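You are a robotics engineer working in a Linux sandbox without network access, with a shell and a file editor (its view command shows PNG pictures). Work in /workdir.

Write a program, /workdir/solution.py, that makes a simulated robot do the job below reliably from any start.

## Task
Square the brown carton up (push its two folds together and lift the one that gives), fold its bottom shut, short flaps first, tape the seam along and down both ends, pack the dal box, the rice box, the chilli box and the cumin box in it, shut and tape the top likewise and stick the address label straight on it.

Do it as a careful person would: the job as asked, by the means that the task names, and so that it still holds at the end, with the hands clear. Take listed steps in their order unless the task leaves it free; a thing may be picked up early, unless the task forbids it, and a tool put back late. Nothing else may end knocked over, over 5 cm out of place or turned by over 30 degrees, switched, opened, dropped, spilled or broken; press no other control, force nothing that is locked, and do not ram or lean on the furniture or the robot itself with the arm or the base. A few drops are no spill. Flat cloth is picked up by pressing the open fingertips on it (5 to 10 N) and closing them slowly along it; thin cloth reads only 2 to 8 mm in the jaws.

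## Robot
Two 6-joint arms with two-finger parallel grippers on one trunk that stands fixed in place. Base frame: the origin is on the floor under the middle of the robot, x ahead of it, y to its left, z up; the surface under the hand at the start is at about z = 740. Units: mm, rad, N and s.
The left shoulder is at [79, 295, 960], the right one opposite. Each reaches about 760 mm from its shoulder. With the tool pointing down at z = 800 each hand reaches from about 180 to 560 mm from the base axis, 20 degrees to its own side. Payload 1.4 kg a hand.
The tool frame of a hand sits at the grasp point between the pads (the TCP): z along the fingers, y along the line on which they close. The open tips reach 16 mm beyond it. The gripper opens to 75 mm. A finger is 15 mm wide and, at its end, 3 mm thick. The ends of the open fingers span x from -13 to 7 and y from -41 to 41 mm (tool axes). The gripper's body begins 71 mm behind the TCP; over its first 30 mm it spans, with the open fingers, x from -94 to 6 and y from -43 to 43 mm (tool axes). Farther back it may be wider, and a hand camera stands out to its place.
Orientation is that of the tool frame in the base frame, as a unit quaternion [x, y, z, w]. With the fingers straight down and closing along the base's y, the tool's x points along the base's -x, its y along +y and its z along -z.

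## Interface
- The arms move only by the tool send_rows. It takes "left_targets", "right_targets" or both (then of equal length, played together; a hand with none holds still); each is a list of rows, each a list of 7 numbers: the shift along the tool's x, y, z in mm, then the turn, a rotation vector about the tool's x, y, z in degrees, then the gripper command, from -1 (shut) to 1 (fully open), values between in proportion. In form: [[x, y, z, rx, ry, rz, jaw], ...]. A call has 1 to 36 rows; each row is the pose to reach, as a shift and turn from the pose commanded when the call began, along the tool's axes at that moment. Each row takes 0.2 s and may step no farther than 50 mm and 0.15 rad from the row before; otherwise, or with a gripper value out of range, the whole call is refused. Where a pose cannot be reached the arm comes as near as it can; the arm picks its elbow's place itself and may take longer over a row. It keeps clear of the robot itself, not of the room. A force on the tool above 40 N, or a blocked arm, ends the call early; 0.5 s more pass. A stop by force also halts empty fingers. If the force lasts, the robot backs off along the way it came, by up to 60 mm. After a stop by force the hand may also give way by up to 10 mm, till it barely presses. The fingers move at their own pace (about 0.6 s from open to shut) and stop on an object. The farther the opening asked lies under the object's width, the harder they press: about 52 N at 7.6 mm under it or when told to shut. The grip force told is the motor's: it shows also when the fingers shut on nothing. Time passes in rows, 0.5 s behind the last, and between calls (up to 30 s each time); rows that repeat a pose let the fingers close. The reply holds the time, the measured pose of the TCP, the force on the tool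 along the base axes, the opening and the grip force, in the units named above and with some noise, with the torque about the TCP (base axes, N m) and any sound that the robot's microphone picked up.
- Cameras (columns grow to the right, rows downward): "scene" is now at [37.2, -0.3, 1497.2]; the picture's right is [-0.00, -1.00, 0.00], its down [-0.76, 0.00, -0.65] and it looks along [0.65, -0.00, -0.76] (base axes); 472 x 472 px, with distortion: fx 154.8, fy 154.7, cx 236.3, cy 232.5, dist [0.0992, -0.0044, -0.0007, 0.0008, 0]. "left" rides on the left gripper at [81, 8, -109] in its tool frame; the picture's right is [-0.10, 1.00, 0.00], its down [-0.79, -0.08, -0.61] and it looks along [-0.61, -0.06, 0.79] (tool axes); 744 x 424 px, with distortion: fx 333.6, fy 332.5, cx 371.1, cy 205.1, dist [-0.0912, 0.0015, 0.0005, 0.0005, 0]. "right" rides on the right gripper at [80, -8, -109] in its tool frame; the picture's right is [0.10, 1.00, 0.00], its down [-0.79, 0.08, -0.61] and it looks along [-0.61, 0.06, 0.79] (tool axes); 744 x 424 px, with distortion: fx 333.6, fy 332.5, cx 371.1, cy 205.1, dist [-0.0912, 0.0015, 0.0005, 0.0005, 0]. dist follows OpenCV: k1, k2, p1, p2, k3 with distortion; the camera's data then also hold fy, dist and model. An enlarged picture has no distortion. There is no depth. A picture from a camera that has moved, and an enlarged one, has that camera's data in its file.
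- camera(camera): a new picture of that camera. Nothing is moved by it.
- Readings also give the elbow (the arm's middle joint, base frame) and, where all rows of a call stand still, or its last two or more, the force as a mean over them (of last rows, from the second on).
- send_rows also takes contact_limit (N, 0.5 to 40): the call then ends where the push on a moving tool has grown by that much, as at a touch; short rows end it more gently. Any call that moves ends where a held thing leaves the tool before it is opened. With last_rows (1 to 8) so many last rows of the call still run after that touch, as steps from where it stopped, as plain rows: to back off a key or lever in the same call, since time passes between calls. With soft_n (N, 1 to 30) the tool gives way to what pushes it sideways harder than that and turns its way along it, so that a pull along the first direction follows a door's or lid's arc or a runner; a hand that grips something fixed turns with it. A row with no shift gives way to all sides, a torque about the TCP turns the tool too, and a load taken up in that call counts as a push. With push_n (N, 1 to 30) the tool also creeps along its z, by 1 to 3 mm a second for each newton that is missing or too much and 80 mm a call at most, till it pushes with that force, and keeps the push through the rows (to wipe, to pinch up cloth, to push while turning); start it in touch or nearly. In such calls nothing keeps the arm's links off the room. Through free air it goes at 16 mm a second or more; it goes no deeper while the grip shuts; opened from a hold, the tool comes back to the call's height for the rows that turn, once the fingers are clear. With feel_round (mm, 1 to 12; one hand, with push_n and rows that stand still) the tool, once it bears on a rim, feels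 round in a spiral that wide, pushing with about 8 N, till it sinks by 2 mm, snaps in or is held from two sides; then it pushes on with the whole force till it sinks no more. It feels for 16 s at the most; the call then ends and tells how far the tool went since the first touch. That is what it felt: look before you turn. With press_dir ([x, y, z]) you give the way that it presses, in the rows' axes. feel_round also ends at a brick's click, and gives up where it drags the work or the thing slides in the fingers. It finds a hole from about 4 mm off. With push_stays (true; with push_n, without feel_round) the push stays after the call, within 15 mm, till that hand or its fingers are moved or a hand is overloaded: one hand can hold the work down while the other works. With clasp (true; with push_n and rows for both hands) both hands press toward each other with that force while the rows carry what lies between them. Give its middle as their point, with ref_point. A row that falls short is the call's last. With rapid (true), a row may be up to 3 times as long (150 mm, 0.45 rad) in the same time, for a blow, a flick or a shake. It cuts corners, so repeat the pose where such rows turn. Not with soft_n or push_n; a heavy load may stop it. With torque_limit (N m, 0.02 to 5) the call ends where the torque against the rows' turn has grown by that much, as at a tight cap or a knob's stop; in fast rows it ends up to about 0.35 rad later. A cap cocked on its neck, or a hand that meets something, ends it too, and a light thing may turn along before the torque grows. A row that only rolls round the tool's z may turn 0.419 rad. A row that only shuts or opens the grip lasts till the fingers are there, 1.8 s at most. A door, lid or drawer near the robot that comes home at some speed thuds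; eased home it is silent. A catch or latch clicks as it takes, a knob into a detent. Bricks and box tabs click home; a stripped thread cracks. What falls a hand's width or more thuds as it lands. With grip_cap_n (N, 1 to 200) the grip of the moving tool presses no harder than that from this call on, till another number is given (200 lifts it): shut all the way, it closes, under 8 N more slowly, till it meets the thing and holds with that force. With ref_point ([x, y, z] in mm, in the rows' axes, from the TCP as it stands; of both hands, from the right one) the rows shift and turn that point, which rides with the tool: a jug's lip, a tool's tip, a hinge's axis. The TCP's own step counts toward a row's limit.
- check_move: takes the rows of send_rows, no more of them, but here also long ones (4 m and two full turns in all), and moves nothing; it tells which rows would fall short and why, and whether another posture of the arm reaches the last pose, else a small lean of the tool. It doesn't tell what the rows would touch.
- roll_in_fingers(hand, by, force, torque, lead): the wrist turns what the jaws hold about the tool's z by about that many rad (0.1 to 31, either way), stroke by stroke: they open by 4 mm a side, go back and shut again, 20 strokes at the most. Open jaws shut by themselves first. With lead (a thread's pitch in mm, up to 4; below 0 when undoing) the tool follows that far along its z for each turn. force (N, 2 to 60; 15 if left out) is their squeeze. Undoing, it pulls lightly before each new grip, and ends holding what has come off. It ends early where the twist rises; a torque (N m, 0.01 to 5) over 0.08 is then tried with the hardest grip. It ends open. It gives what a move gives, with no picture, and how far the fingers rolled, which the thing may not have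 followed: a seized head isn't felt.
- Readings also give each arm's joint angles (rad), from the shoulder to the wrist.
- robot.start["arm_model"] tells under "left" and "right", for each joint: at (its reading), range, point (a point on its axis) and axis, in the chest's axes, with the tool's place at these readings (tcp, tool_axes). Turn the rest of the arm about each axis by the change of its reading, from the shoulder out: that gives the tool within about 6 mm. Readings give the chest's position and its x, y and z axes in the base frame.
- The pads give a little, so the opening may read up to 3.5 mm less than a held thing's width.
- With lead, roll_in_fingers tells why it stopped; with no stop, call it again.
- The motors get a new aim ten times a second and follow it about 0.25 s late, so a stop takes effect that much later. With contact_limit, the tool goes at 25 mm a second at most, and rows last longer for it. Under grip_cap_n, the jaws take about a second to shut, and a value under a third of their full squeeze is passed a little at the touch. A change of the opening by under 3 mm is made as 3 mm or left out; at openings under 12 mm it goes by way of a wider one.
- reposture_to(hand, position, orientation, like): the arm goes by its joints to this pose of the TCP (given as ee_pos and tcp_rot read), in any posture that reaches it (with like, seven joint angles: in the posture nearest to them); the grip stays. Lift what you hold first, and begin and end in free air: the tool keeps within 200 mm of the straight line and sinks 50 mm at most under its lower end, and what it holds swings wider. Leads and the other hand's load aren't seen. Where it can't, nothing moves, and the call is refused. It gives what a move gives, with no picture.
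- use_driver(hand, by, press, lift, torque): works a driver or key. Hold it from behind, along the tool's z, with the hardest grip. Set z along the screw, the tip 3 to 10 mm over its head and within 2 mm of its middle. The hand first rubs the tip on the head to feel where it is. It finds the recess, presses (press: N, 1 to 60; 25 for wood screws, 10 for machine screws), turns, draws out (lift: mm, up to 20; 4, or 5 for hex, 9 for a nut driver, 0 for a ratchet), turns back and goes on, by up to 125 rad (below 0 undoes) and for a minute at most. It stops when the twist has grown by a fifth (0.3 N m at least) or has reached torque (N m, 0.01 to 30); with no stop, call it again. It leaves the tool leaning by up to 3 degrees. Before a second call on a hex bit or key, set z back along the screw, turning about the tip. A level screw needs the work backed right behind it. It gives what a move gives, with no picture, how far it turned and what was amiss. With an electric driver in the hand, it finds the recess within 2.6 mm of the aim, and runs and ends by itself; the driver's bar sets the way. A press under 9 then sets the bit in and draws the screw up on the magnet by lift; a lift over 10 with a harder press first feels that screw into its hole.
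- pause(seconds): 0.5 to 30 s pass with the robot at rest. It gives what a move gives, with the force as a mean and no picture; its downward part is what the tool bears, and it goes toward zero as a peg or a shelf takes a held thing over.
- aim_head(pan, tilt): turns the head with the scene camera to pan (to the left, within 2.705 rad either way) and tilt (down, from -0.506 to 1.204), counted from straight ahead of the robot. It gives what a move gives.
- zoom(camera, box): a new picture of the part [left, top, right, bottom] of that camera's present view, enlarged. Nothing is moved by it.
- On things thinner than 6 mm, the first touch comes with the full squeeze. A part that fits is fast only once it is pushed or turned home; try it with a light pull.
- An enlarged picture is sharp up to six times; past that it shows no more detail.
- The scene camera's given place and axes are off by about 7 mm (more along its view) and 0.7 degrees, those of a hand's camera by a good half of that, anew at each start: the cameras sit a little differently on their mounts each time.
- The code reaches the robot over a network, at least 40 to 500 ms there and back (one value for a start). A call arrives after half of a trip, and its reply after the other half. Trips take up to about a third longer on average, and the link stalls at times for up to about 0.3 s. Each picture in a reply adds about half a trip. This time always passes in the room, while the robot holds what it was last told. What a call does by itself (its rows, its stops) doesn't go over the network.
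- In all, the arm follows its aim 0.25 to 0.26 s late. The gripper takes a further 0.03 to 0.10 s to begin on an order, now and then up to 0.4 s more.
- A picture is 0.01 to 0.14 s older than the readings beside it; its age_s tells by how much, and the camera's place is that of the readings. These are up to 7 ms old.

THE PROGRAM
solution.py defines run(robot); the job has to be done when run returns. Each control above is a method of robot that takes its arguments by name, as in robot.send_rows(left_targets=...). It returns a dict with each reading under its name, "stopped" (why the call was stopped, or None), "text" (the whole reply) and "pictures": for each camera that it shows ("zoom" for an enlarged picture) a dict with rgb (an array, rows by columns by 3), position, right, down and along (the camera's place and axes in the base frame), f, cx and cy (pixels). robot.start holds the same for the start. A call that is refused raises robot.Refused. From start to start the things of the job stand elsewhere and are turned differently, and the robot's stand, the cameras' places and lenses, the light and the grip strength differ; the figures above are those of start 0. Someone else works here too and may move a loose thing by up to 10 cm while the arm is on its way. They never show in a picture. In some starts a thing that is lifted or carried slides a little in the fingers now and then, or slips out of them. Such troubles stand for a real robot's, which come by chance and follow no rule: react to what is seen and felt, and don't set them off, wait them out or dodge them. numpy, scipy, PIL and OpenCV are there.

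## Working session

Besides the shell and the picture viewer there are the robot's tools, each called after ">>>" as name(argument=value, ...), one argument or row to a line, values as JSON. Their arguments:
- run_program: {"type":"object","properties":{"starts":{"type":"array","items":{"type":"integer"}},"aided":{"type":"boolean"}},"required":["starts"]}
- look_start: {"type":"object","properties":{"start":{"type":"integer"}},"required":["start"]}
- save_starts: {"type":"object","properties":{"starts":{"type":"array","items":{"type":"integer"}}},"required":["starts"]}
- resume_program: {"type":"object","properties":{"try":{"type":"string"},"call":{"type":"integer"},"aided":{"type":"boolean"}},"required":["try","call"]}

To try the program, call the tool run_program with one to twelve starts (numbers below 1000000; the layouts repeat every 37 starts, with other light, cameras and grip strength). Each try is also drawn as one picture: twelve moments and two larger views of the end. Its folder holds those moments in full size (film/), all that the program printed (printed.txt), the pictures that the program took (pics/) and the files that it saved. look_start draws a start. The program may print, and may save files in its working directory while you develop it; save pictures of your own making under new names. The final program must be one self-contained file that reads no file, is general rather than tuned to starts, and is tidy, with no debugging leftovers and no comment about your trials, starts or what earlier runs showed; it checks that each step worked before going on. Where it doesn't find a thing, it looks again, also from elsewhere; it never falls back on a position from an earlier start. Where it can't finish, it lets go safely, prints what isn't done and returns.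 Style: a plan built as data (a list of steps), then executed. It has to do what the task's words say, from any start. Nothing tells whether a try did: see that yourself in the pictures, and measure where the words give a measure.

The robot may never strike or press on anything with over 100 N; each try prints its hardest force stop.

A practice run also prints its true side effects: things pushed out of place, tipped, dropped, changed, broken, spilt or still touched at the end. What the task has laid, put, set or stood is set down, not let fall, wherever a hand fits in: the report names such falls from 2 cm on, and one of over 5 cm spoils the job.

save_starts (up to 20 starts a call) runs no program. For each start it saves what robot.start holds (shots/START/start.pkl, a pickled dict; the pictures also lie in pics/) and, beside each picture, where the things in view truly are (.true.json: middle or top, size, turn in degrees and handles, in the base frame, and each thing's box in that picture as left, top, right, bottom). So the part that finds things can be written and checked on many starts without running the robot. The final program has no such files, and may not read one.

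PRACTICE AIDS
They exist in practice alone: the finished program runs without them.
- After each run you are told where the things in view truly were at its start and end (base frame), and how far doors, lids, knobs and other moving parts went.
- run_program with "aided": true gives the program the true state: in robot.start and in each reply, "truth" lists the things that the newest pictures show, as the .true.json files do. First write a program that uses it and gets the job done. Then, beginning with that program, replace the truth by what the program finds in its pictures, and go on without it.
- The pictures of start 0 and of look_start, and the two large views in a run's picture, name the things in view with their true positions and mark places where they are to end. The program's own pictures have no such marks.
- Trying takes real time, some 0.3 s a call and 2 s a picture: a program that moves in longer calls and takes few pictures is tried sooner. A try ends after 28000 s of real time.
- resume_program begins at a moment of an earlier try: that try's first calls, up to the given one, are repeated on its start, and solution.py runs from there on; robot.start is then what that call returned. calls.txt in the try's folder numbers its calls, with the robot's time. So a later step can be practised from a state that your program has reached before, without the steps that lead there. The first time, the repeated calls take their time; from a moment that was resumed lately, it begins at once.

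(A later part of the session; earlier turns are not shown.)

```bash
cd /workdir && sed -n 470,900p src/e_job.py; cat src/z_run.py
```

```text
        rig.swing(hold(c, low + 70, first, out=60))
        rig.move(hold(c, low, first, out=25))
        rig.move(hold(c, low, first), hold(c, low, first, force), step=8, hold=1)
        grep(self, 'clasped')
        if abs(np.linalg.norm(rig.tip('left') - rig.tip('right')) - 2 * END) > 45:
            raise Trouble('the hands have missed the ends of the carton')
        rig.move(hold(spot, high, first, force), step=10, hold=1)
        rig.move(*[hold(spot, high, a, force) for a in range(first, last + 1, 5)], hold=1)
        grep(self, 'rolled')
        rig.move(hold(spot, end - 5, last, force, weight=0), step=8, hold=1)
        grep(self, 'down')
        rig.move(hold(spot, end, last), hold(spot, end, last, out=25), step=8)
        rig.move(hold(spot, end + 90, max(8, last - 25), out=70))
        self.carton = spot
        rig.rest()

    def stand_up(self):
        self.centre('lying', 829)
        self.roll_over(8, (829, 920, 877), 25, 115, loose=True)

    def true_up(self):
        """Takes the standing carton between the hands again if it is off its spot or askew, short of where they would slip."""
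        for attempt in range(2):
            c = self.look('stand')
            grep(self, 'shear %.0f' % self.joints[4])
            if not 12 < abs(self.joints[4]) < 17.5 and c.distance(self.spot) < 35 and abs(c.yaw - self.spot.yaw) < 12:
                return
            self.roll_over(8, (877, 890, 877), 115, 115, loose=True)
        self.look('stand')

    def flip(self):
        """Rolls the carton over till its taped seam is out of sight, and straightens a flap that has bent under it."""
        bent = False
        for attempt in range(3):
            if len(self.eyes.bare_seam(self.look('bottom'), 'bottom')) > 70:
                if bent:
                    self.centre('open', FACE['top'] - 35)
                    self.spread_long(FACE['top'], 20)
                return
            self.centre('bottom', 855)
            bent = self.joints[5] > 8
            self.roll_over(10, (855, 908, 814), 8, 188)
        raise Trouble('the carton did not turn over')

    # -- the flaps

    def spread_long(self, z, angle, inside=-45):
        """Bends the long flaps outward; they bar the way of the short ones if they lean in."""
        rig, c = self.rig, self.carton
        rig.swing(spreading(c, z + 120, inside, 110), spreading(c, z + 80, inside))
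        rig.move(spreading(c, z, inside), spreading(c, z, -20), step=15)
        rig.move(*[spreading(c, z, a, force=4) for a in (0, angle / 2, angle)], step=10, hold=10)
        grep(self, 'spread')
        rig.move(spreading(c, z, -10), spreading(c, z + 70, -20), spreading(c, z + 100, -20, 110), step=25)
        rig.rest()

    def fold_short(self, side):
        """At the bottom the flaps are overbent and stay. At the top the boxes are in the way of that, so a hand keeps them down."""
        rig, z = self.rig, FACE[side]
        most, t = (160, 0) if side == 'bottom' else (105, -20)
        on = lambda *how, **more: on_short_flaps(self.carton, *how, t=t, **more)
        fold = lambda first, last: rig.move(*[on(z, a, force=min(a / 5, 4)) for a in range(first, last + 1, 5)], step=15, hold=1)
        off = lambda *hands: rig.move(*[on(z, a, 10, hands=hands) for a in range(most - 10, 39, -10)], on(z + 20, 20, 70, hands=hands), step=20)
        for attempt in range(4):
            self.true_up() if side == 'bottom' else self.centre('top ajar', z - 40)
            rig.swing(on(z + 30, 0, 70), on(z, 0, 25))
            fold(0, 40)
            grep(self, 'span %.0f' % np.linalg.norm(rig.tip('left') - rig.tip('right')))
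            if np.linalg.norm(rig.tip('left') - rig.tip('right')) < 215:
                break
            rig.move(on(z, 0, 25), on(z + 30, 0, 70), step=20)
            self.spread_long(z, 20 + 8 * attempt)
        else:
            raise Trouble('the short flaps did not fold')
        fold(45, most)
        rig.pause(12)
        grep(self, 'short')
        if side == 'bottom':
            resisted = all(np.linalg.norm(rig.lag(h)) > 8 for h in HANDS)
            off(*HANDS)
            rig.rest()
            if not resisted:
                raise Trouble('a short flap has slipped from under the fingers')
        else:
            off('right')
            self.lay_bridge(z)
            off('left')

    def lay_bridge(self, z):
        """The right hand takes its short flap down again and slides on, over the one that the left hand holds."""
        rig = self.rig
        for aside in (0, -15):
            c = self.carton.moved(t=aside)
            rig.swing(bridging(c, z, 80, back=230), bridging(c, z, 80, back=110), bridging(c, z, 75, back=65))
            rig.move(bridging(c, z, 14, 2.5, 65), step=8, hold=1)
            grep(self, 'between')
            if rig.tip('right')[2] < z + 45:
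                break
            rig.move(bridging(c, z, 75, back=65), bridging(c, z, 80, back=110), step=15)
        else:
            raise Trouble('the hand does not get between the long flaps')
        rig.move(bridging(c, z, 20, 2.5), step=8, hold=2)
        grep(self, 'slid')
        self.bridge = c = c.moved(np.clip(BRIDGE_TIP[0] - c.local(rig.tip('right'))[0], 0, 15))
        rig.move(bridging(c, z, 20, 2.5), bridging(c, z, -5, 8), bridging(c, z, -8, 22), step=8, hold=1, contact_limit=30)
        grep(self, 'bridge')

    def fold_over_bridge(self, z):
        """Folds the near long flap till it keeps the short ones down, and draws the bridge out. Tells whether the flap gave way.

        The flap is left time to set, since the carton slides under a firm push once the bridge has gone."""
        rig, c = self.rig, self.follow('top')
        near = lambda *how, s=0: on_near_flap(c.moved(LOADED + s), z, *how)
        push = lambda angle: np.interp(angle, [0, 12], [0, 9])

        def fold(first, last):
            rig.move(*[{**near(a, np.interp(a, [5, 25], [lever, 70]), push(a)), **bridging(self.bridge, z, -8, 22, brace=push(a) / 3)}
                       for a in range(first, last + 1, 5)], step=12, hold=2)
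            grep(self, 'near %d' % last)
            if abs(self.follow('top').yaw - c.yaw) > 10:
                raise Trouble('the carton has turned under the hand')
            return c.local(rig.tip('left'))[1] - c.local(self.carton.at(LOADED - 28))[1]

        for lever in (61, 49):
            rig.swing(near(0, 125, 0, 50, s=40), near(0, lever, 0, 12))
            upright = fold(0, 10)
            if rig.lag('left') @ c.f > 7:
                break
        if upright + 14 > fold(15, 55):
            rig.move(near(0, 64, 0, 12), near(0, 125, 0, 50, s=40), step=20)
            rig.move(*[bridging(self.bridge, z, lift, 0, back) for lift, back in ((5, 0), (20, 65), (75, 90), (80, 230))], step=15)
            rig.rest()
            return False
        rig.pause(14)
        rig.move(*[{**near(40, 70, 2), **bridging(self.bridge, z, lift, force, back)} for lift, force, back in
                   ((-8, 22, 0), (2, 7, 0), (4, 5, 55), (8, 3, 105), (15, 0, 145), (80, 0, 230))], step=12)
        grep(self, 'drawn')
        if self.follow('top').distance(c) > 35:
            raise Trouble('the hand has dragged the carton along')
        return True

    def trap_short(self, z):
        """Has the near long flap of the top keep the short ones down, with the left hand on it."""
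        for attempt in range(3):
            if not self.bridge:
                c = self.centre('top ajar', z - 40).moved(LOADED)
                if self.creased == 'top':
                    self.rig.swing(on_near_flap(c.moved(40), z, 0, 125, off=50), on_near_flap(c, z, 30, 64, off=12))
                    return
                self.spread_long(z, 25, -58)
                self.fold_short('top')
            gave, self.bridge = self.fold_over_bridge(z), None
            if gave:
                return
        raise Trouble('the short flaps bar the long one')

    def fold_long(self, side):
        """Creases the near long flap, while the right hand backs the carton up, and then shuts both."""
        rig, z = self.rig, FACE[side]
        first, along = (40, LOADED) if side == 'top' else (0, 0)
        if side == 'top':
            self.trap_short(z)
        else:
            c = self.look('bottom ajar')
            rig.swing(on_near_flap(c.moved(80), z, 0, 125, off=50), on_near_flap(c, z, 0, 64, off=12))
        c = self.reach_behind(z, along)
        rig.move(*[{**on_near_flap(c, z, a, *crease(a)), **on_far_flap(c, z, 0, 43, backing(a))} for a in range(first, 96, 5)], step=12, hold=15)
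        grep(self, 'long')
        reached = rig.tip('left')
        rig.move(*[{**on_near_flap(c, z, a, lever, off=off), **on_far_flap(c, z, 0, 43, off=22)}
                   for a, lever, off in ((80, 56, 5), (45, 56, 12), (0, 20, 25))], step=20)
        if self.follow(side).local(reached)[1] < -62:
            raise Trouble('the near long flap did not fold')
        self.creased = side
        self.shut_long(side, -30 * (side == 'top'))

    def reach_behind(self, z, along):
        """The right fingers go behind the far long flap, that far along it."""
        far = lambda s, lever, off: on_far_flap(self.carton.moved(s), z, 0, lever, off=off)
        self.rig.swing(far(-160, 85, 25), far(-120, 45, 25))
        self.rig.move(far(-60, 45, 24), far(along - 10, 45, 22), far(along, 45, 8), step=25, hold=1)
        return self.carton.moved(along)

    def shut_long(self, side, along):
        """The right hand folds the far long flap, while the left backs the carton up and then holds both flaps down."""
        rig, z, c = self.rig, FACE[side], self.follow(side).moved(along)
        rig.move(*[{**on_near_flap(c, z, 0, -16, off=near), **on_far_flap(c, z, 0, 45, off=far)} for near, far in ((25, 22), (15, 8))], step=20)
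        rig.move(*[{**on_near_flap(c, z, 0, -16, backing(a)), **on_far_flap(c, z, a, *crease(a))} for a in range(0, 96, 5)], step=12, hold=15)
        grep(self, 'far')
        rig.move(on_near_flap(c, z, 0, -10, off=25), on_near_flap(c.moved(60), z, 0, 80, off=50))
        self.follow(side)
        self.press_flaps(z, 1)
        rig.move(on_far_flap(c, z, 90, 56, off=10), on_far_flap(c.moved(-120), z, 80, 56, off=50))
        rig.rest('right')
        grep(self, 'shut', True)

    def press_flaps(self, z, ajar):
        """The left fingers come down on both long flaps and stay there. A near flap that is ajar would push them aside."""
        rig, c = self.rig, self.carton
        down = ((50, 0, -12, 0), (40, 3, -9, 2.5), (20, 5, 0, 2.5), (0, 8, 4, 1), (0, 14, 0, 0), (0, 22, 0, 0))
        for attempt in range(3):
            rig.swing(holding(c, z + 120, 0, s=110, t=-12 * ajar), holding(c, z + 72, 0, t=-12 * ajar))
            rig.move(*[holding(c, z + lift, force, t=t * ajar, away=away * ajar) for lift, force, t, away in down], step=8, hold=1)
            grep(self, 'held')
            miss = self.carton.local(rig.tip('left'))[1]
            if abs(miss) < 20 and -14 < rig.tip('left')[2] - z < 24:
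                self.pressed = True
                return
            rig.move(holding(c, z, 0, t=miss), holding(c, z + 72, 0, t=miss), step=12)
            c = c.moved(t=-miss / 3)
        raise Trouble('the long flaps are not down')

    # -- taping

    def hold_down(self, side, loose=False):
        """Has the carton on its spot with the left hand on its long flaps, which are loose till the first tape is on."""
        rig, z = self.rig, FACE[side]
        c = self.centre(side, z - 35)
        if loose:
            rig.swing(on_near_flap(c.moved(80), z, 0, 125, off=50), on_near_flap(c, z, 0, 20, off=25))
            self.reach_behind(z, -35)
            self.shut_long(side, -35)
        else:
            self.press_flaps(z, 0)

    def let_go(self, side):
        if self.pressed:
            self.rig.move(holding(self.carton, FACE[side] + 10, 0), holding(self.carton, FACE[side] + 80, 0, s=130), step=20)
            self.rig.rest('left')
        self.pressed = False

    def tape(self, side, up_to):
        """Tapes the right end and the seam from there up to that point, which the left hand holds down till it is seen."""
        self.look(side)
        for attempt in range(5):
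            strayed = self.carton.distance(self.spot) > 50 or abs(self.carton.yaw - self.spot.yaw) > 13
            if not self.pressed or strayed or abs(self.carton.local(self.rig.tip('left'))[1]) > 24 or min(self.joints[:2]) < 35:
                self.let_go(side)
                self.hold_down(side, up_to == 0)
            self.park_gun()
            try:
                self.take_gun(True)
                self.roll_tape(side)
                self.lay_gun(self.gun_park, True)
            except Slipped:
                self.free_hand('right')
            bare = self.eyes.bare_seam(self.look(side), side)
            grep(self, 'bare %s' % bare[[0, -1]] if np.any(bare < up_to) else 'taped')
            if not np.any(bare < up_to) and self.eyes.taped_end(self.carton, side) >= TAPE_DOWN[side]:
                self.let_go(side)
                self.park_gun()
                return
        raise Trouble('the tape did not stick')

    def check_seam(self, side):
        """Looks at the whole seam with the hands away, and tapes again where it is bare."""
        for attempt in range(3):
            bare = self.eyes.bare_seam(self.look(side), side)
            grep(self, 'seam %s' % bare)
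            if len(bare) < 2:
                return
            if bare[0] > 0:
                self.turn_round(side)
            self.hold_down(side)
            self.tape(side, 0)
        raise Trouble('the seam is not taped all along')

    def roll_tape(self, side):
        """Feels where the roller is, and rolls it the way that it pays the tape out, which depends on how the gun lay."""
        rig, top = self.rig, FACE[side]
        gun = Roller(rig, self.look(side), self.eyes.gun_face)
        end, far, crest = -END - ROLLER_RADIUS, HALF + ROLLER_SIDE, top + ROLLER_RADIUS
        hold = lambda *force: rig.move(holding(gun.c, top, *force))
        rig.move({**on_gun(self.gun, True, 190, True), **holding(gun.c, top, 22)}, step=30)
        rig.swing(gun.at((-230, 0, top + 70)))
        gun.fly((-45, 0, top + 70), (-45, 0, crest + 15))
        gun.feel(2, -45, 0, crest, down=2.5)
        grep(self, 'touch')
        gun.fly((-45, 0, top + 45), (-25, far + 30, top + 45), (-25, far + 30, top - 30))
        gun.feel(1, -25, far, top - 30, across=-3)
        grep(self, 'side')
        gun.fly((-25, far + 25, top - 28), (-25, far + 25, top + 50), (-80, 30, top + 50), (end - 35, 0, top + 45))
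        gun.fly((end - 30, 0, top - 30))
        hold(22, 2)
        gun.feel(0, end, 0, top - 30, along=4.5)
        grep(self, 'feel')

        def along_wall(first, last):
            """The tape is heard as it comes off the roll; if it isn't, the roller runs beside the seam."""
            for aside in (13, -26, 13):
                rig.heard = ''
                gun.roll(end, 0, first, along=5)
                grep(self, 'wall')
                gun.roll(end, 0, last, along=5)
                grep(self, 'wall')
                if 'rip' in rig.heard:
                    break
                gun.error[1] += aside
                gun.fly((end - 20, 0, last), (end - 20, 0, first))

        def land(s):
            """Sets the roller on the seam, and again farther in if it has gone down past the edge."""
            for attempt in range(3):
                gun.roll(s, 0, crest + 14)
                if all(gun.roll(s, 0, crest, down=force)[2] > -15 for force in (3.5, 7.5)):
                    grep(self, 'top')
                    return
                gun.fly((end - 15, 0, top - 10), (end - 15, 0, crest + 25))
                gun.error[0] -= 8
            raise Trouble('the roller does not stay on the seam')

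        if gun.face > 0:
            along_wall(top - 58, top - 4)
            gun.roll(end - 3, 0, crest + 16)
            hold(16)
            land(-118)
            gun.roll(14, 0, crest, down=7.5)
            grep(self, 'mid')
            gun.fly((10, 0, top + 25), (0, 0, top + 110))
        else:
            gun.fly((end - 20, 0, top - 30), (end - 20, 0, top + 45), (14, 0, top + 45))
            land(14)
            gun.roll(-118, 0, crest, down=7.5)
            grep(self, 'mid')
            gun.fly((-118, 0, top + 30), (end - 40, 0, top + 30))
            gun.roll(end - 30, 0, top - 22)
            along_wall(top - 18, top - 62)
            gun.fly((end - 15, 0, top - 55), (end - 90, 0, top - 20))
        gun.fly((-230, 0, top + 70))

    # -- the label

    def take_label(self, to):
        """Feels how high the label lies, takes it by its end, short of the feeder's bar, and brings it over its place.

        Returns where the hand has to think that place is."""
        rig, top, aim = self.rig, FACE['top'], to
        self.label = label = self.eyes.label(self.label)
        rig.swing(on_label(label, -110, 890, 0), on_label(label, -10, 860))
        rig.move(on_label(label, -10, LABEL_TOP + 5), on_label(label, -10, LABEL_TOP + 5, force=4), step=6, hold=2)
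        grep(self, 'dispenser')
        z = np.clip(rig.tip('right')[2] - 7, LABEL_TOP - 20, LABEL_TOP + 25)
        rig.move(on_label(label, -10, z + 35), on_label(label, -90, z + 35), on_label(label, -90, z + 5, 44), step=20, hold=1)
        for s in (-38, -45, -52):
            rig.move(on_label(label, s, z), step=12, hold=2)
            rig.jaws('right', 0)
            grep(self, 'pinched')
            if rig.gap('right') < 2.5:
                break
            rig.jaws('right', 44)
        else:
            raise Trouble('the fingers keep catching the label feeder')
        rig.move(on_label(label, s - 15, z + 18), on_label(label, s - 35, z + 78), step=8)
        rig.move(on_label(label, -80, top + 110))
        rig.swing(on_label(aim, -27, top + 105, dip=32))
        for attempt in range(4):
            rig.move(on_label(aim, -27, top + 105, dip=32), on_label(aim, -27, top + 40, dip=32), step=10, hold=2)
            seen = self.eyes.held_label(to)
            grep(self, 'label %s' % (seen and np.r_[to.local(seen.at()), seen.yaw - to.yaw].round(1)))
            if seen is None:
                return None
            aside, turn = to.local(seen.at())[1], seen.yaw - to.yaw
            if abs(aside) < 5 and abs(turn) < 2 or attempt == 3:
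                return aim
            rig.move(on_label(aim, -27, top + 105, dip=32), step=15)
            aim = aim.moved(0, -np.clip(aside, -25, 25), -np.clip(turn, -12, 12))

    def stick_label(self):
        """Lays the label on the near flap, pins it with a fingertip while the fingers come off it, and presses it all over."""
        rig, top = self.rig, FACE['top']
        to = self.centre('top', top - 35).moved(t=-42)
        for attempt in range(3):
            try:
                aim = self.take_label(to)
                if aim:
                    break
            except Slipped:
                pass
            self.free_hand('right')
        else:
            raise Trouble('could not take the label')
        rig.move(on_label(aim, -27, top + 4, dip=32), step=8, hold=2)
        rig.swing(pressing('left', to.at(60, 0, top + 70)), pressing('left', to.at(25, 0, top + 15)))
        rig.move(pressing('left', to.at(25, 0, top), 5), step=8, hold=2)
        rig.jaws('right', 12)
        rig.move(on_label(aim, -70, top + 10, dip=32), step=8)
        rig.move(on_label(aim, -130, top + 90, dip=32))
        rig.rest('right')
        for s in (40, 14, -14, -40):
            rig.move(*[pressing('left', to.at(s, t, top + z), force) for t in (-22, 22) for z, force in ((12, 0), (0, 6), (0, 6), (12, 0))], step=20)
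        rig.move(pressing('left', to.at(60, 0, top + 70)))
        rig.rest('left')
        c = self.look('top')
        stuck = self.eyes.stuck_label(c)
        grep(self, 'stuck %s %s' % (stuck and c.local(stuck.at()).round(), stuck and round(stuck.yaw - c.yaw, 1)))
        if not stuck or abs(stuck.yaw - c.yaw) > 6:
            raise Trouble('the label does not lie straight on the top')


# ---------------------------------------------------------------- the plan

def shut(side):
    return [('fold the short flaps of the ' + side, Job.fold_short, side),
            ('fold the long flaps of the ' + side, Job.fold_long, side),
            ('tape one end and half the seam of the ' + side, Job.tape, side, 0),
            ('turn the carton round', Job.turn_round, side),
            ('hold the flaps of the %s down' % side, Job.hold_down, side),
            ('tape the other end and half of the ' + side, Job.tape, side, 20),
            ('see that the seam of the %s is taped all along' % side, Job.check_seam, side)]


PLAN = [('find the things', Job.survey),
        ('make room', Job.clear_boxes),
        ('square the carton up', Job.square_up),
        ('lay the tape gun ready', Job.park_gun),
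        ('stand the carton bottom up', Job.stand_up),
        *shut('bottom'),
        ('turn the carton over', Job.flip),
        *[('pack the %s box' % name, Job.pack, name) for name in BOXES],
        *shut('top'),
        ('stick the label on', Job.stick_label),
        ('put the tape gun back', Job.return_gun)]


def work(job, step, arguments):
    """Does a step, and begins it again with free hands if it goes wrong. Tells whether it is done."""
    for attempt in range(3):
        try:
            if attempt:
                job.back_off()
            step(job, *arguments)
            return True
        except (Trouble, job.rig.robot.Refused) as trouble:
            print('Trouble:', trouble)
    return False


def run(robot):
    job = Job(robot)
    for k, (what, step, *arguments) in enumerate(PLAN):
        if not work(job, step, arguments):
            work(job, Job.back_off, [])
            print('Not done:', '; '.join(left[0] for left in PLAN[k:]))
            return
    print('The carton is packed, taped and labelled.')
```

```bash
cd /workdir && cat src/d_poses.py src/b_rig.py; cat dev/b.sh
```

```text
# ---------------------------------------------------------------- how the hands meet the things

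ROLLER = {1: np.array([196.0, 33, -6]), -1: np.array([203.0, -33, -6])}  # in the tool's axes, by the gun's face
ROLLER_RADIUS, ROLLER_SIDE, ROLLER_SAG = 12, 29, 8
GUN_MIDDLE, GUN_WEIGHT = np.array([70.0, 0, -6]), 3.8


def eased(hand, p, R, point=(0, 0, 0), room=0):
    """Goal with the point of the tool at p, tilted outward as far as the wrist needs, also to draw back by room."""
    across = heading(bearing(p - arm_base(hand)) - 90)
    goals = [Goal(p - tilted @ point, tilted) for tilted in (rot(across, a) @ R for a in range(0, 70, 3))]
    return next((g for g in goals if all(solve(hand, g.p - d * g.R[:, 2], g.R)[1] > 3 for d in {0, room})), goals[0])


def handiest(hand, tip, turns, enough):
    """The first of the turns that leaves the joints enough margin with the fingertips at tip, or else the best one."""
    tried = []
    for R in turns:
        tried.append((solve(hand, tip - R @ FINGERTIP, R)[1], R))
        if tried[-1][0] > enough:
            break
    return max(tried, key=lambda way: way[0])[1]


def margin(goals):
    return min(solve(h, g.p, g.R)[1] for h, g in goals.items())


def on_gun(place, taping, lift=0, held=False, gap=None):
    """The right hand on the handle of the lying gun; for taping its camera faces the roller."""
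    R = tool(-Z, place.e if taping else -place.e)
    p, R, _ = eased('right', place.at(0 if taping else -25, 0, 763 + lift), R)
    return {'right': loaded('right', p, R, [(held * GUN_WEIGHT * Z, place.at(GUN_MIDDLE[0], 0, p[2]))], gap)}


def rolling(c, face, s, t, z, force=(0, 0, 0)):
    """The gun with its roller at (s, t, z) of the carton: upright, or level if it lay with its plate up (face -1)."""
    R = tool(c.f, heading(c.yaw, 87 if face > 0 else 34) * [-face, -face, 1])
    at = c.at(s, t, z)
    p = at - R @ ROLLER[face]
    return {'right': loaded('right', p, R, [(GUN_WEIGHT * Z, p + R @ GUN_MIDDLE), (np.array(force), at)])}


def holding(c, z, down, back=0, s=55, t=0, away=0):
    """The left fingers flat on both long flaps."""
    R = tool(heading(c.yaw + 189, 20))
    tip = c.at(s, t, z + 2)
    return {'left': loaded('left', tip - R @ [7, 0, 16], R, [(away * c.f - down * Z - back * c.e, tip)], 70)}


def squeezing(c, line, z, force=0, out=0, twist=0, drag=0):
    """Both fingertips on opposite walls, on the line through the middle with that bearing. Twist and drag are further forces."""
    along = np.abs(c.local(c.at() + heading(line)))
    radius = 1 / max(along / [END, HALF]) + out
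    goals = {}
    for h, s in SIDE.items():
        tip = c.at(0, 0, z) + s * radius * heading(line)
        arm = bearing(tip - arm_base(h))
        aim = arm - s * np.clip(s * wrap(arm - line - 90 - 90 * s), np.interp(tip[0], [300, 380], [10, -50]), 50)
        goals[h] = touch(h, tip, tool(heading(aim, np.interp(z, [810, 890], [43, 30]))), s * (twist * heading(line + 90) - force * heading(line)) + drag, 0)
    return goals


def clasping(c, z, roll, force=0, out=0, weight=0.5, loose=False, skew=0):
    """The carton on a spit: the shut left fingers as a pivot, the open right ones to drive it.

    The wrists need a slant. A loose carton would shear with a slant across the open fingers, so for it that turns downward."""
    def turned(s, slant):
        aside = slant * rot(c.e, np.interp(roll, [25, 115], [38, 96])) @ c.f if loose else slant * c.f - 0.08 * Z
        axis = unit(aside - s * c.e)
        return tool(axis, rot(c.e, max(roll, 45 * s)) @ c.f) if loose else rot(axis, -s * roll) @ tool(axis, c.f)

    goals = {}
    for h, s in SIDE.items():
        tip = c.moved(turn=skew).at(s * (END + out), 0, z)
        R = handiest(h, tip, (turned(s, slant) for slant in np.r_[0.1:0.6:0.01, 0.09:-0.05:-0.01]), 7)
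        goals[h] = touch(h, tip, R, -s * force * c.e + weight * Z * (force > 0), 0 if s > 0 else 64 if loose else 50)
    return goals


def shoving(c, z, force=0, off=0):
    """The left fingertips on the near wall."""
    return {'left': touch('left', c.at(0, -HALF - 4 - off, z), tool(heading(c.yaw - 105, 52), c.e), force * c.f, 0)}


def on_short_flaps(c, z, angle, off=0, force=0, hands=HANDS, t=0):
    """A fingertip on the outside of each short flap, which is folded by that angle."""
    goals = {}
    for h in hands:
        s = SIDE[h]
        up, outside = cos(angle) * Z - s * sin(angle) * c.e, sin(angle) * Z + s * cos(angle) * c.e
        R = tool(heading(c.yaw + 90 + 107 * s, np.interp(angle, [0, 60, 90, 150], [12, 15, 25, 65])))
        goals[h] = touch(h, c.at(118 * s, t, z) + 60 * up + (6 + off) * outside, R, -force * outside, 0)
    return goals


def spreading(c, z, angle, s=22, force=0):
    """A fingertip on the inside of each long flap, which leans out by that angle."""
    goals = {}
    for h, side in SIDE.items():
        tip = c.at(s * side, -side * (77 + 68 * sin(angle)), z + 68 * cos(angle))
        goals[h] = touch(h, tip, tool(heading(c.yaw - 90 - 50 * side, 56)), -side * force * c.f, 0)
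    return goals


def crease(angle):
    """How far from its fold a long flap is pushed at that angle, and how hard."""
    return np.interp(angle, [0, 40, 90], [64, 68, 61]), np.interp(angle, [0, 12, 65, 95], [0, 7.5, 7.5, 12])


def backing(angle):
    """The force that keeps the carton in place meanwhile."""
    return np.interp(angle, [0, 12, 40, 85], [0, 7.5, 7.5, 0])


def on_near_flap(c, z, angle, lever, force=0, off=0):
    """The left fingertips on the outside of the near long flap."""
    up, outside = cos(angle) * Z + sin(angle) * c.f, sin(angle) * Z - cos(angle) * c.f
    R = tool(heading(c.yaw + 225, np.interp(angle, [0, 90], [15, 45])))
    return {'left': touch('left', c.at(-28, -83, z) + lever * up + (8 + off) * outside, R, -force * outside, 0)}


def on_far_flap(c, z, angle, lever, force=0, off=0):
    """The flat of the right fingers behind the far long flap, slanting toward it as far as the wrist allows."""
    up, outside = cos(angle) * Z - sin(angle) * c.f, sin(angle) * Z + cos(angle) * c.f
    tip = c.at(-12, 83, z) + lever * up + (11 + off) * outside
    turns = (tool(c.e - slant * outside + 0.15 * sin(angle) * c.f - 0.05 * Z, -outside) for slant in np.arange(0.22, -0.4, -0.02))
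    return {'right': touch('right', tip, handiest('right', tip, turns, 4 + force / 2), -force * outside, 0)}


BRIDGE_TIP = 74, 22


def bridging(c, z, lift=0, force=0, back=0, brace=0):
    """The back edge of the right fingers, level, across both short flaps, with the wrist clear of the far long flap."""
    axis = heading(c.yaw - 4 - back / 20, 52 - lift / 10 - back / 13)
    R = rot(axis, -16) @ tool(axis, Z)
    p = c.moved(-back).at(*BRIDGE_TIP, z + lift + back / 10) - R @ [-6, 0, 16]
    return {'right': loaded('right', p, R, [(-force * Z - brace * c.f, c.at(20, 25, z))], 0)}


def prising(c, angle, floor, force=0, out=0):
    """A fingertip on each fold of the flat carton, the right one raised with its wall by that angle."""
    give = np.interp(angle, [15, 100], [0, 10])
    tips = {'left': c.at(121 - give + out, 0, floor['left'] + np.interp(angle, [40, 80], [0, 8])),
            'right': c.at(-120 - give - 170 * cos(angle) - out, 0, floor['right'] + 170 * sin(angle))}
    push = force * unit(tips['left'] - tips['right'])
    down = np.interp(angle, [30, 50], [3, 0]) * (force > 0)
    return {'left': touch('left', tips['left'], leaning(c, -np.interp(angle, [15, 80], [40, 50])), -push * [1, 1, 0] - down * Z, 0),
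            'right': touch('right', tips['right'], leaning(c, np.interp(angle, [2, 60], [35, 50])), push, 0)}


def leaning(c, angle):
    return tool(sin(angle) * c.e + cos(angle) * heading(c.yaw - 90, 75), -c.f)


def overbending(c, angle, radius=168, force=0):
    """The right fingertip on the raised fold, past the upright."""
    tip = c.at(-130 - radius * cos(angle), 0, TABLE + 4 + radius * sin(angle))
    return {'right': touch('right', tip, leaning(c, np.interp(angle, [101, 135], [50, 25])), -force * Z, 0)}


SQUEEZE = {'dal': 36, 'rice': 36, 'chilli': 14, 'cumin': 14}
Grip = namedtuple('Grip', 'turn shift lean')
SLOTS = {'dal': (62, 39, -20, 15), 'rice': (62, -39, -20, 15), 'chilli': (-73, 40, 26, -22), 'cumin': (-73, -40, 26, -22)}


CARRYING_GRIPS = [Grip(turn, 0, lean) for lean in (0, 12, 24) for turn in (0, 180)]


def packing_grips(name):
    return [Grip(turn, *SLOTS[name][2:]) for turn in (0, 180)]


def gripping(place, grip):
    along = heading(place.yaw + grip.turn)
    return tool(sin(grip.lean) * along - cos(grip.lean) * Z, along)


def on_box(place, box, grip, lift=0, gap=None, back=0, cant=0):
    """The left fingers across a box, shifted and leaning along it, drawn back along themselves and canted with the box."""
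    R, half = gripping(place, grip), box.height / 2
    middle = R.T @ (-grip.shift * heading(place.yaw + grip.turn) - (half - 13) * Z)
    p, R, _ = eased('left', place.at(z=TABLE + half + lift), rot(place.e, cant) @ R, middle, 45 * (lift < 20))
    return {'left': Goal(p - back * R[:, 2], R, gap)}


def over_slot(c, box, lift, across=1, along=1):
    """The left hand with a box over its place in the carton, or that part of the way there from the carton's middle.

    It leans away from the long flap."""
    s, t, shift, lean = SLOTS[box.name]
    return on_box(c.moved(s * along, t * across), box, Grip(0, shift, lean), lift + 10, cant=-9 * np.sign(t))


def peering(p):
    """The left hand's camera at p, with what lies under it in view beyond the fingers."""
    arm = bearing(p - arm_base('left'))
    R = tool(heading(arm, 60) + 0.35 * heading(arm + 90), heading(arm + 90) - 0.2 * heading(arm))
    return {'left': eased('left', p, R, (81, 8, -109))._replace(gap=75)}


def facing_end(c, z, back=0):
    """The right hand's camera at that height, with the carton's right end in view between the open fingers."""
    R = tool(heading(c.yaw - 10, 48 - back / 9))
    return {'right': Goal(c.at(-END, 0, z + back / 2) - (215 + back) * heading(c.yaw - 10) - R @ (80, -8, -109), R, 75)}


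def awkward(place, box, grip):
    """By how many degrees the left hand has to depart from that grip on the box, or more where it is cramped or can't reach."""
    goals = on_box(place, box, grip)
    slant = np.degrees(np.arccos(0.9999 * goals['left'].R[:, 2] @ gripping(place, grip)[:, 2]))
    cramp = max(0, 205 - np.hypot(*(goals['left'].p - goals['left'].R @ WRIST_TO_TCP - arm_base('left'))[:2]))
    return slant + cramp + grip.lean / 10 + 5 * max(0, 3 - margin(goals)) + 5 * max(0, 3 - margin(on_box(place, box, grip, 130)))


def on_label(place, s, z, gap=None, dip=20, force=0):
    """The right fingers above and below the label's end, their tips at s along it."""
    return {'right': touch('right', place.at(s, 0, z), tool(heading(place.yaw, dip), -place.f), -force * Z, gap)}


def nudging(hand, tip):
    """Shut fingers that point steeply down."""
    return {hand: eased(hand, tip, tool(-Z, arm_base(hand) - tip), FINGERTIP)._replace(gap=0)}


def pressing(hand, tip, force=0):
    """A shut fingertip from above."""
    R = eased(hand, tip, tool(heading(bearing(tip - arm_base(hand)), 55)), FINGERTIP).R
    return {hand: touch(hand, tip, R, -force * Z, 0)}
# ---------------------------------------------------------------- moving

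REST = {h: Goal(np.array([270.0, 560 * s, 1040]), tool(heading(50 * s, 50))) for h, s in SIDE.items()}


class Rig:
    """Both arms, moved through goals in the base frame."""

    def __init__(self, robot):
        self.robot = robot
        self.state = robot.start
        self.aim = {h: Goal(*self.pose(h), min(75, self.gap(h) + 0.5)) for h in HANDS}
        self.heard = ''

    def pose(self, hand):
        return np.array(self.state[hand + '_ee_pos']), Rotation.from_quat(self.state[hand + '_tcp_rot']).as_matrix()

    def tip(self, hand):
        p, R = self.pose(hand)
        return p + R @ FINGERTIP

    def lag(self, hand):
        """How far the hand is held back from its aim."""
        return self.aim[hand].p - self.pose(hand)[0]

    def gap(self, hand):
        return self.state[hand + '_finger_gap']

    def call(self, name, **arguments):
        self.state = {**self.state, **getattr(self.robot, name)(**arguments)}
        self.heard += ''.join(line for line in self.state['text'].splitlines() if line.startswith('heard'))
        return self.state

    def pause(self, seconds):
        self.call('pause', seconds=seconds)

    def move(self, *stops, step=45, turn=8, hold=0, **options):
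        """Goes in straight lines through the stops, each a dict of goals by hand."""
        now = {h: self.aim[h] for h in HANDS if any(h in stop for stop in stops)}
        rows = []
        for stop in stops:
            stop = {h: stop.get(h, now[h]) for h in now}
            stop = {h: g if g.gap is not None else g._replace(gap=now[h].gap) for h, g in stop.items()}
            spin = {h: Rotation.from_matrix(now[h].R.T @ stop[h].R).as_rotvec() for h in now}
            n = max(max(np.linalg.norm(stop[h].p - now[h].p) / step, np.degrees(np.linalg.norm(spin[h])) / turn) for h in now)
            n = max(1, int(np.ceil(n - 1e-6)))
            for k in np.arange(1, n + 1) / n:
                rows.append({h: Goal(now[h].p + k * (stop[h].p - now[h].p),
                                     now[h].R @ Rotation.from_rotvec(k * spin[h]).as_matrix(), stop[h].gap) for h in now})
            now = stop
        rows += rows[-1:] * hold
        for first in range(0, len(rows), 36):
            self.send(rows[first:first + 36], options)

    def send(self, rows, options):
        targets = {}
        for h in rows[0]:
            p, R, _ = self.aim[h]
            targets[h + '_targets'] = [[*map(float, R.T @ (row[h].p - p)),
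                                        *map(float, Rotation.from_matrix(R.T @ row[h].R).as_rotvec(degrees=True)),
                                        float(np.clip(row[h].gap / 37.5 - 1, -1, 1))] for row in rows]
        reply = self.call('send_rows', **targets, **options)
        self.aim.update(rows[-1])
        for h in HANDS:
            fell_short = re.search(r'%s hand out of reach[^(]*\b%d \(' % (h, len(rows)), reply['text'])
            if reply['stopped'] or fell_short or h in rows[0] and 'now the measured' in reply['text']:
                self.aim[h] = Goal(*self.pose(h), self.aim[h].gap)
        if reply['stopped']:
            raise (Slipped if 'left the tool' in reply['stopped'] else Trouble)('a move ended early: ' + reply['stopped'])

    def arc(self, goals):
        """Stops that lead to the goals by turning the joints evenly."""
        ends = {h: (solve(h, *self.aim[h][:2])[0], solve(h, *g[:2])[0]) for h, g in goals.items()}
        n = 1 + int(max(np.abs(b - a).max() for a, b in ends.values()) / 7)
        return [{h: Goal(*chain(h, a + (b - a) * k / n)[:2], goals[h].gap) for h, (a, b) in ends.items()}
                for k in range(1, n + 1)]

    def swing(self, goals, *stops, **options):
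        self.move(*self.arc(goals), *stops, **options)

    def shifted(self, by, hands=HANDS, gap=None):
        """Goals that lie by that much from where the hands are now."""
        return {h: Goal(self.pose(h)[0] + by, self.pose(h)[1], gap) for h in hands}

    def jaws(self, hand, gap, hold=3, **options):
        self.move({hand: self.aim[hand]._replace(gap=gap)}, hold=hold, **options)

    def rest(self, *hands):
        """Takes the hands out of the way. There, in free air, a lost aim shows and is set right."""
        self.swing({h: REST[h] for h in hands or HANDS}, hold=1)
        for h in hands or HANDS:
            (p, R), wanted = self.pose(h), Rotation.from_matrix(REST[h].R)
            if np.linalg.norm(p - REST[h].p) > 6 or np.degrees((wanted.inv() * Rotation.from_matrix(R)).magnitude()) > 2.5:
                self.call('reposture_to', hand=h, position=list(REST[h].p), orientation=list(wanted.as_quat()))


#!/bin/bash
# b.sh [last step] [extra.py]
cd /workdir
cat src/*.py dev/dbg.py dev/real.py dev/full.py $2 | sed "s/'LASTSTEP'/${1:-99}/; s/'FIRSTSTEP'/'${FIRST:-x}'/g" > solution.py
echo "raw_run = run; run = guarded(run)" >> solution.py
python3 -m pyflakes solution.py 2>/dev/null | grep -v redefinition | head
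```

```bash
cd /workdir && cat src/c_eyes.py src/bc_models.py
```

```text
# ---------------------------------------------------------------- finding the things

ANY_YAW = (0, 45, 90, 135)


def carton_in(view, shape, guess, doubt=0):
    """The best fit, less the doubt for each mm from the guess."""
    blobs, yaw = view.blobs(view.mask('brown'), 10, 10)[:2], guess.yaw if guess else 85
    fits = (view.match(blob, model, (yaw, yaw + 30, yaw - 30), guess) for blob in blobs for model in CARTON[shape])
    found = best(m._replace(score=m.score - doubt * m.place.distance(guess)) if doubt and m.score else m for m in fits)
    return found if shape == 'lying' else turned_to(found, yaw)


def box_in(view, name, spread, fallen):
    """The box as it stands. One that has fallen may also lie on its side or stand on its end."""
    length, width, height = BOXES[name]
    sizes = [(length, width, height)] + [(length, height, width), (height, width, length)] * fallen
    for blob, size in product(view.blobs(view.mask(BOX_COLOURS[name]), 14), sizes):
        m = view.match(hull(blob), cuboid(size, TABLE + size[2], spread), ANY_YAW)
        yield m._replace(score=m.score - 0.03 * (size != sizes[0]), joints=Box(name, *size))


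def handles_in(view, model):
    return [view.match(blob, model, ANY_YAW) for blob in view.blobs(view.mask('red'), 4)]


def guns_in(view):
    """Handles with a roll of tape ahead. The joint of each is how far the gun is turned about its handle."""
    for blob in view.blobs(view.mask('red'), 4):
        m = best(view.match(blob, handle(HANDLE_TOP, 1, length), ANY_YAW) for length in ((115, 15), (65, 10)))
        for end in (m.place.moved(turn=turn).moved(-m.joints[1] / 2) for turn in (0, 180) if m.score > 0.45):
            if share(view, 'orange', end, (140, 260), (-80, 80), 780).mean() < 0.07:
                continue
            if share(view, 'red', end, (182, 212), (-42, -12), 797).mean() > 0.6:
                yield m._replace(place=end.moved(HANDLE_GRIP[1]), joints=0)
                continue
            whole = view.draw([block(end, (-20, 320), (-90, 90), (TABLE, 840))]) & (view.mask('orange') | view.mask('red'))
            fit = best(view.match(ndimage.binary_closing(whole, iterations=2), model, [end.yaw])._replace(joints=roll) for roll, model in GUN)
            yield fit._replace(place=fit.place.moved(HANDLE_GRIP[-1] - HANDLE_GRIP[1])) if fit.joints == 180 else fit


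def labels_in(view, top):
    return [view.match(hull(blob), cuboid((114, 76, 1), top, 1), ANY_YAW) for blob in view.blobs(view.mask('white'), 7)]


def turned_to(match, yaw):
    """The match, turned by half a turn if that brings it nearer to the yaw."""
    return match._replace(place=match.place._replace(yaw=yaw + wrap(match.place.yaw - yaw, 180))) if match.score else match


def share(view, colour, place, s, t, z):
    """For each s along the place, how much of the stretch t across it has that colour."""
    points = place.points(np.stack(np.meshgrid(np.arange(*s, 2), np.arange(*t, 2), [z], indexing='ij'), -1)[:, :, 0])
    return view.sample(view.mask(colour), points).mean(1)


class Eyes:
    def __init__(self, rig):
        self.rig = rig
        self.fix, self.grey, self.wide, self.edges, self.fixed = np.zeros(6), None, None, None, None
        self.gun_face, self.gun_edge, self.gun_rise = 1, 0, 0
        self.fallen = set()

    def view(self, hand):
        return View(self.rig.call('camera', camera=hand)['pictures'][hand])

    def turn_head(self, pan=0, tilt=0.95):
        self.rig.call('aim_head', pan=pan, tilt=tilt)
        self.wide = self.rig.call('camera', camera='scene')['pictures']['scene']

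    def zoom(self, point, half):
        """An enlarged view of the scene camera, that many mm to each side of the point."""
        lens = Lens(self.wide, self.fix)
        ray = (lens.project(point) - lens.centre) / lens.f
        size = np.array(self.wide['rgb'].shape[1::-1])
        middle = np.clip(lens.centre + lens.f * ray * (1 + self.wide['dist'][0] * (ray @ ray)), 10, size - 10)
        reach = half * lens.f * (1 + 0.8 * (ray @ ray)) / np.linalg.norm(point - lens.position)
        box = [int(edge) for edge in (*np.maximum(middle - reach, 0), *np.minimum(middle + reach, size))]
        return View(self.rig.call('zoom', camera='scene', box=box)['pictures']['zoom'], self.fix, self.grey)

    def searches(self, z, hand):
        """Sets of views of the whole table: straight ahead, with the head turned, and from a hand above it."""
        over_table = lambda: [self.zoom(np.array([500, y, z]), 340) for y in (-430, 0, 430)]
        yield over_table()
        for pan in (0.7, -0.7):
            self.turn_head(pan)
            views = over_table()
            self.turn_head()
            yield views
        views = []
        for x, y in ((330, 520), (420, 300), (420, 80)) if hand else ():
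            self.rig.swing({hand: eased(hand, np.array([x, y * SIDE[hand], 1090]), tool(-Z, -X))}, hold=2)
            views.append(self.view(hand))
        if hand:
            self.rig.rest(hand)
        yield views

    def find(self, what, finder, guess, middle, half, least, hand=None, beyond=25):
        """Looks where the thing was, and then everywhere. A thing found elsewhere gets a closer look."""
        on_table = lambda view: best(m for m in finder(view) if m.score > least and not self.edges.lack(m.place, POINT, -beyond))
        closer = lambda place: on_table(self.zoom(place.at(*middle), half))
        found = closer(guess) if guess else NO_MATCH
        if found.score and found.place.distance(guess) < 60:
            return found
        if not found.score:
            found = next(filter(lambda m: m.score, (best(map(on_table, views)) for views in self.searches(middle[2], hand))), None)
        if found is None:
            raise Trouble('cannot find the ' + what)
        return next(m for m in (closer(found.place), found) if m.score)

    def map_table(self):
        view = View(self.wide, self.fix)
        top, fixed, grey = table_map(view)
        self.edges, self.fixed, self.grey = Room(~top), Room(fixed), view.grey + grey

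    def calibrate(self):
        """Finds how the scene camera sits on the head: the flat carton has to lie in one place however the head is turned."""
        self.turn_head()
        self.map_table()
        for attempt in range(3):
            c, sights = self.carton(None, 'lying').place, []
            for pan, tilt in ((1.1, 1.2), (0, 0.55), (-1.1, 1.2), (0, 0.95)):
                self.turn_head(pan, tilt)
                view = self.zoom(c.at(-85, 0, TABLE), 290)
                sights.append((view.picture, carton_in(view, 'lying', c)))
            sights = [(picture, m) for picture, m in sights if m.score > 0.85 and m.place.distance(c) < 45]
            if len(sights) == 4:
                break

        def miss(x, tolerance):
            parts = lying(Place(*x[6:9]), 2)
            rims = [robust(Lens(picture, x[:6]).outside(m.outline, parts) + x[9], tolerance) / 3 for picture, m in sights]
            return np.concatenate([*rims, x[:6] / [0.4, 0.4, 0.4, 4, 4, 6], x[9:] / 2])

        x = np.r_[self.fix, c, 0]
        for tolerance in (20, 5, 1.5):
            x = least_squares(miss, x, args=(tolerance,)).x
        self.fix = x[:6]
        self.map_table()

    def carton(self, guess, shape):
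        middle, half = ((-65, 0, 780), 320) if shape == 'lying' else ((0, 0, 860), 260)
        return self.find('carton', lambda view: [carton_in(view, shape, guess)], guess, middle, half, 0.8)

    def follow(self, guess, shape):
        """The place of the carton while the hands are at it. They hide much of it, but it can't have gone far."""
        found = carton_in(self.zoom(guess.at(z=860), 260), shape, guess, 0.001)
        return found.place if found.score > 0.68 else guess

    def box(self, name, guess):
        """The place of the box, and its size as it lies."""
        found = self.find(name + ' box', lambda view: box_in(view, name, 1, name in self.fallen), guess, (0, 0, 775), 170, 0.7, 'left')
        return found.place, found.joints

    def box_below(self, name, guess):
        """The same as the left hand sees it from just above, or no place."""
        matches = box_in(self.view('left'), name, 4, name in self.fallen)
        found = best(m for m in matches if m.score > 0.55 and m.place.distance(guess) < 130)
        return turned_to(found, guess.yaw).place, found.joints

    def packed(self, name, c):
        """Looks into the carton with the left hand."""
        length, width, height = BOXES[name]
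        self.rig.swing(peering(c.at(*SLOTS[name][:2], 1085)), hold=2)
        seen = share(self.view('left'), BOX_COLOURS[name], c, (-END, END), (-HALF, HALF), TABLE + height + 8).mean()
        return seen * 4 * END * HALF > length * width / 10

    def gun(self, guess):
        """The place at which the handle is gripped, headed toward the roll."""
        found = self.find('tape gun', guns_in, guess, (40, 0, 775), 280, 0.57, 'right', 200)
        self.gun_face, self.gun_edge, self.gun_rise = 1 if found.joints == 0 else -1, round(sin(found.joints)), 0
        return found.place

    def gun_below(self, guess, spread):
        """The gun as the right hand sees it from above, or None. Its handle may rest on something."""
        model = handle(HANDLE_TOP + self.gun_rise, spread, HANDLE_LENGTH[self.gun_face])
        found = best(m for m in handles_in(self.view('right'), model) if m.score > 0.7 and m.place.distance(guess) < 160)
        if found.score:
            rise = found.joints[0] - HANDLE_TOP
            self.gun_rise = rise * (rise > 20)
            return turned_to(found, guess.yaw).place.moved(HANDLE_GRIP[self.gun_face] - found.joints[1] / 2)

    def label(self, guess):
        found = self.find('label', lambda view: labels_in(view, LABEL_TOP), guess, (0, 0, LABEL_TOP), 150, 0.8, 'right')
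        return turned_to(found, bearing(found.place.at() - arm_base('right'))).place

    def bare_seam(self, c, side):
        """The positions along the seam that no tape covers."""
        cover = share(self.zoom(c.at(z=FACE[side]), 170), 'orange', c, (-110, 111), (-45, 46), FACE[side])
        return np.arange(-110, 111, 2)[cover < 0.33]

    def taped_end(self, c, side):
        """How far the tape reaches down the right end without a break, as the right hand sees it."""
        z = FACE[side] - 10
        self.rig.swing(facing_end(c, z, 70), facing_end(c, z), hold=2)
        view = self.view('right')
        record(self.rig, 'end', (tuple(c), side))
        self.rig.move(facing_end(c, z, 70))
        self.rig.rest('right')
        wall = c.points(np.array([[(-END, t, z + dz) for t in range(-60, 61, 2)] for dz in range(40, -130, -2)]))
        taped = view.sample(view.mask('orange'), wall).sum(1) > 12
        log('   end', 2 * max((len(list(rows)) for covered, rows in groupby(taped) if covered), default=0))
        return 2 * max((len(list(rows)) for covered, rows in groupby(taped) if covered), default=0)

    def held_label(self, place):
        """Where the label will come to lie, to judge by its free edge, which rests on the carton. None if there is none."""
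        view = self.zoom(place.at(z=FACE['top']), 150)
        record(self.rig, 'held label', tuple(place))
        grid = np.stack(np.meshgrid(np.arange(-20, 115), np.arange(-75, 76), [FACE['top'] + 1], indexing='ij'), -1)[:, :, 0]
        white = cv2.morphologyEx(np.uint8(view.sample(view.mask('white'), place.points(grid)) > 0.5), cv2.MORPH_OPEN, np.ones((2, 2)))
        points = grid[white > 0][:, :2]
        if len(points) > 800:
            near, far = (points[np.argmax(points @ [1, way])] for way in (-0.5, 0.5))
            edge = np.array([points[points[:, 1] == t].max(0) for t in np.arange(near[1] + 5, far[1] - 4) if t in points[:, 1]])
            if len(edge) > 40:
                return place.moved(*(near + far) / 2, np.degrees(np.arctan(np.polyfit(edge[:, 1], edge[:, 0], 1)[0]))).moved(-57)

    def stuck_label(self, c):
        view = self.zoom(c.at(z=FACE['top']), 190)
        return turned_to(best(m for m in labels_in(view, FACE['top'] + 2) if m.score > 0.7 and m.place.distance(c) < 80), c.yaw).place


# ---------------------------------------------------------------- what the things look like

# parts(place, *joints) gives convex parts, of which the first few may show only faintly and the last few hide the others;
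# a joint has a usual value and a spread
Model = namedtuple('Model', 'parts joints faint hiding', defaults=[0, 0])


def block(place, s, t, z):
    return place.points(list(product(s, t, z)))


def upright(top):
    """The carton with the side to be shut at that height. Its joints are its near, far, left and right flap, its shear
    and, while it stands on its other flaps, how far the near one of those is bent in."""
    def parts(c, near, far, left, right, shear, foot=0):
        flap = lambda a: ((0, top), (FLAP * sin(a), top + FLAP * cos(a)))
        section = ((-HALF, top), (HALF, top), (HALF, TABLE), (FLAP * sin(max(foot, -2)) - HALF, TABLE), (-HALF, top - HEIGHT + 1))
        local = [[(s, t, z) for s in (-END, END) for t, z in section],
                 *[[(s, way * (HALF - d), z) for s in (3 - END, END - 3) for d, z in flap(a)] for way, a in ((-1, near), (1, far))],
                 *[[(way * (END - d), t, z) for t in (3 - HALF, HALF - 3) for d, z in flap(a)] for way, a in ((1, left), (-1, right))]]
        return [c.points(np.array(part) @ [X, [sin(shear), cos(shear), 0], Z]) for part in local]
    return parts


def lying(c, angle):
    """The carton on its long wall, with its short walls raised by the angle."""
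    angle = np.clip(angle, -5, 125)
    layers = ((0, 4), (0, 11), (-172 * cos(angle), 6 + 172 * sin(angle)))
    return [c.points([(s + shift, t, TABLE + z) for s in (-121, 121) for t in (-137, 137) for shift, z in layers])]


UP, AJAR, DOWN, LOOSE, RIGID = (0, 2), (55, 8), (89, 0.3), (0, 10), (0, 0.3)
LONG_FLAPS = ((DOWN, DOWN), (AJAR, DOWN), *product((AJAR, UP), repeat=2))
CARTON = {'lying': [Model(lying, [angle]) for angle in ((2, 0.3), (35, 10), (80, 10))],
          'stand': [Model(upright(FACE['bottom']), [UP, UP, UP, UP, (shear, 10)]) for shear in (0, -20, 20)],
          'bottom ajar': [Model(upright(FACE['bottom']), [UP, UP, *short, LOOSE]) for short in product((DOWN, UP), repeat=2)],
          'bottom': [Model(upright(FACE['bottom']), [*long, DOWN, DOWN, RIGID, (2, 5)]) for long in LONG_FLAPS],
          'open': [Model(upright(FACE['top']), [UP, UP, UP, UP, RIGID])],
          'top': [Model(upright(FACE['top']), [*long, DOWN, DOWN, RIGID]) for long in LONG_FLAPS]}
CARTON['top ajar'] = CARTON['open'] + [Model(upright(FACE['top']), [UP, UP, AJAR, AJAR, RIGID])] + CARTON['top']
BOX_COLOURS = {'dal': 'yellow', 'rice': 'blue', 'chilli': 'red', 'cumin': 'green'}


def cuboid(size, top, spread):
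    """A block, and its top face, which keeps its colour best. It may seem to lie higher or lower."""
    s, t = np.outer(size[:2], [-0.5, 0.5])
    return Model(lambda place, z: [block(place, s, t, (z - size[2], z)), block(place, s, t, (z,))], [(top, spread)], 1)


def handle(top, spread, length):
    return Model(lambda place, z, long: [block(place, (-long / 2, long / 2), (-10, 10), (z - 32, z))], [(top, spread), length])


def whole_gun(roll, pitch, hidden):
    """Roll of tape, handle, roller and, if it hides them, the plate. The gun is turned about its handle, which slopes by the pitch."""
    drum = lambda s, t, radius: [(s + radius * cos(a), t + radius * sin(a), z) for a in range(0, 360, 20) for z in (-24, 24)]
    plate = [[(s, t, -28) for s, t in ((24, 14), (24, -41), (124, -41), (200, 30), (194, 40))]] * hidden
    local = [np.array(part) @ (rot(Y, -pitch) @ rot(X, roll)).T
             for part in (drum(102, -27, 53), list(product((-95, 35), (-10, 10), (-16, 16))), drum(196, 33, 12), *plate)]
    rise = TABLE + 3 * abs(cos(roll)) - np.vstack(local)[:, 2].min()
    return Model(lambda place: [place.points(part + rise * Z) for part in local], [], hiding=len(plate))


GUN = [(lie[0], whole_gun(*lie)) for lie in ((180, 3, True), (90, 20, False), (90, 20, True), (-90, 7, False), (-90, 7, True))]
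HANDLE_TOP, LABEL_TOP = 785, 815
HANDLE_LENGTH = {1: (125, 2), -1: (95, 5)}  # as it shows with the hub up (face 1) and with the plate up
HANDLE_GRIP = {1: 95, -1: 88}  # from its free end
```

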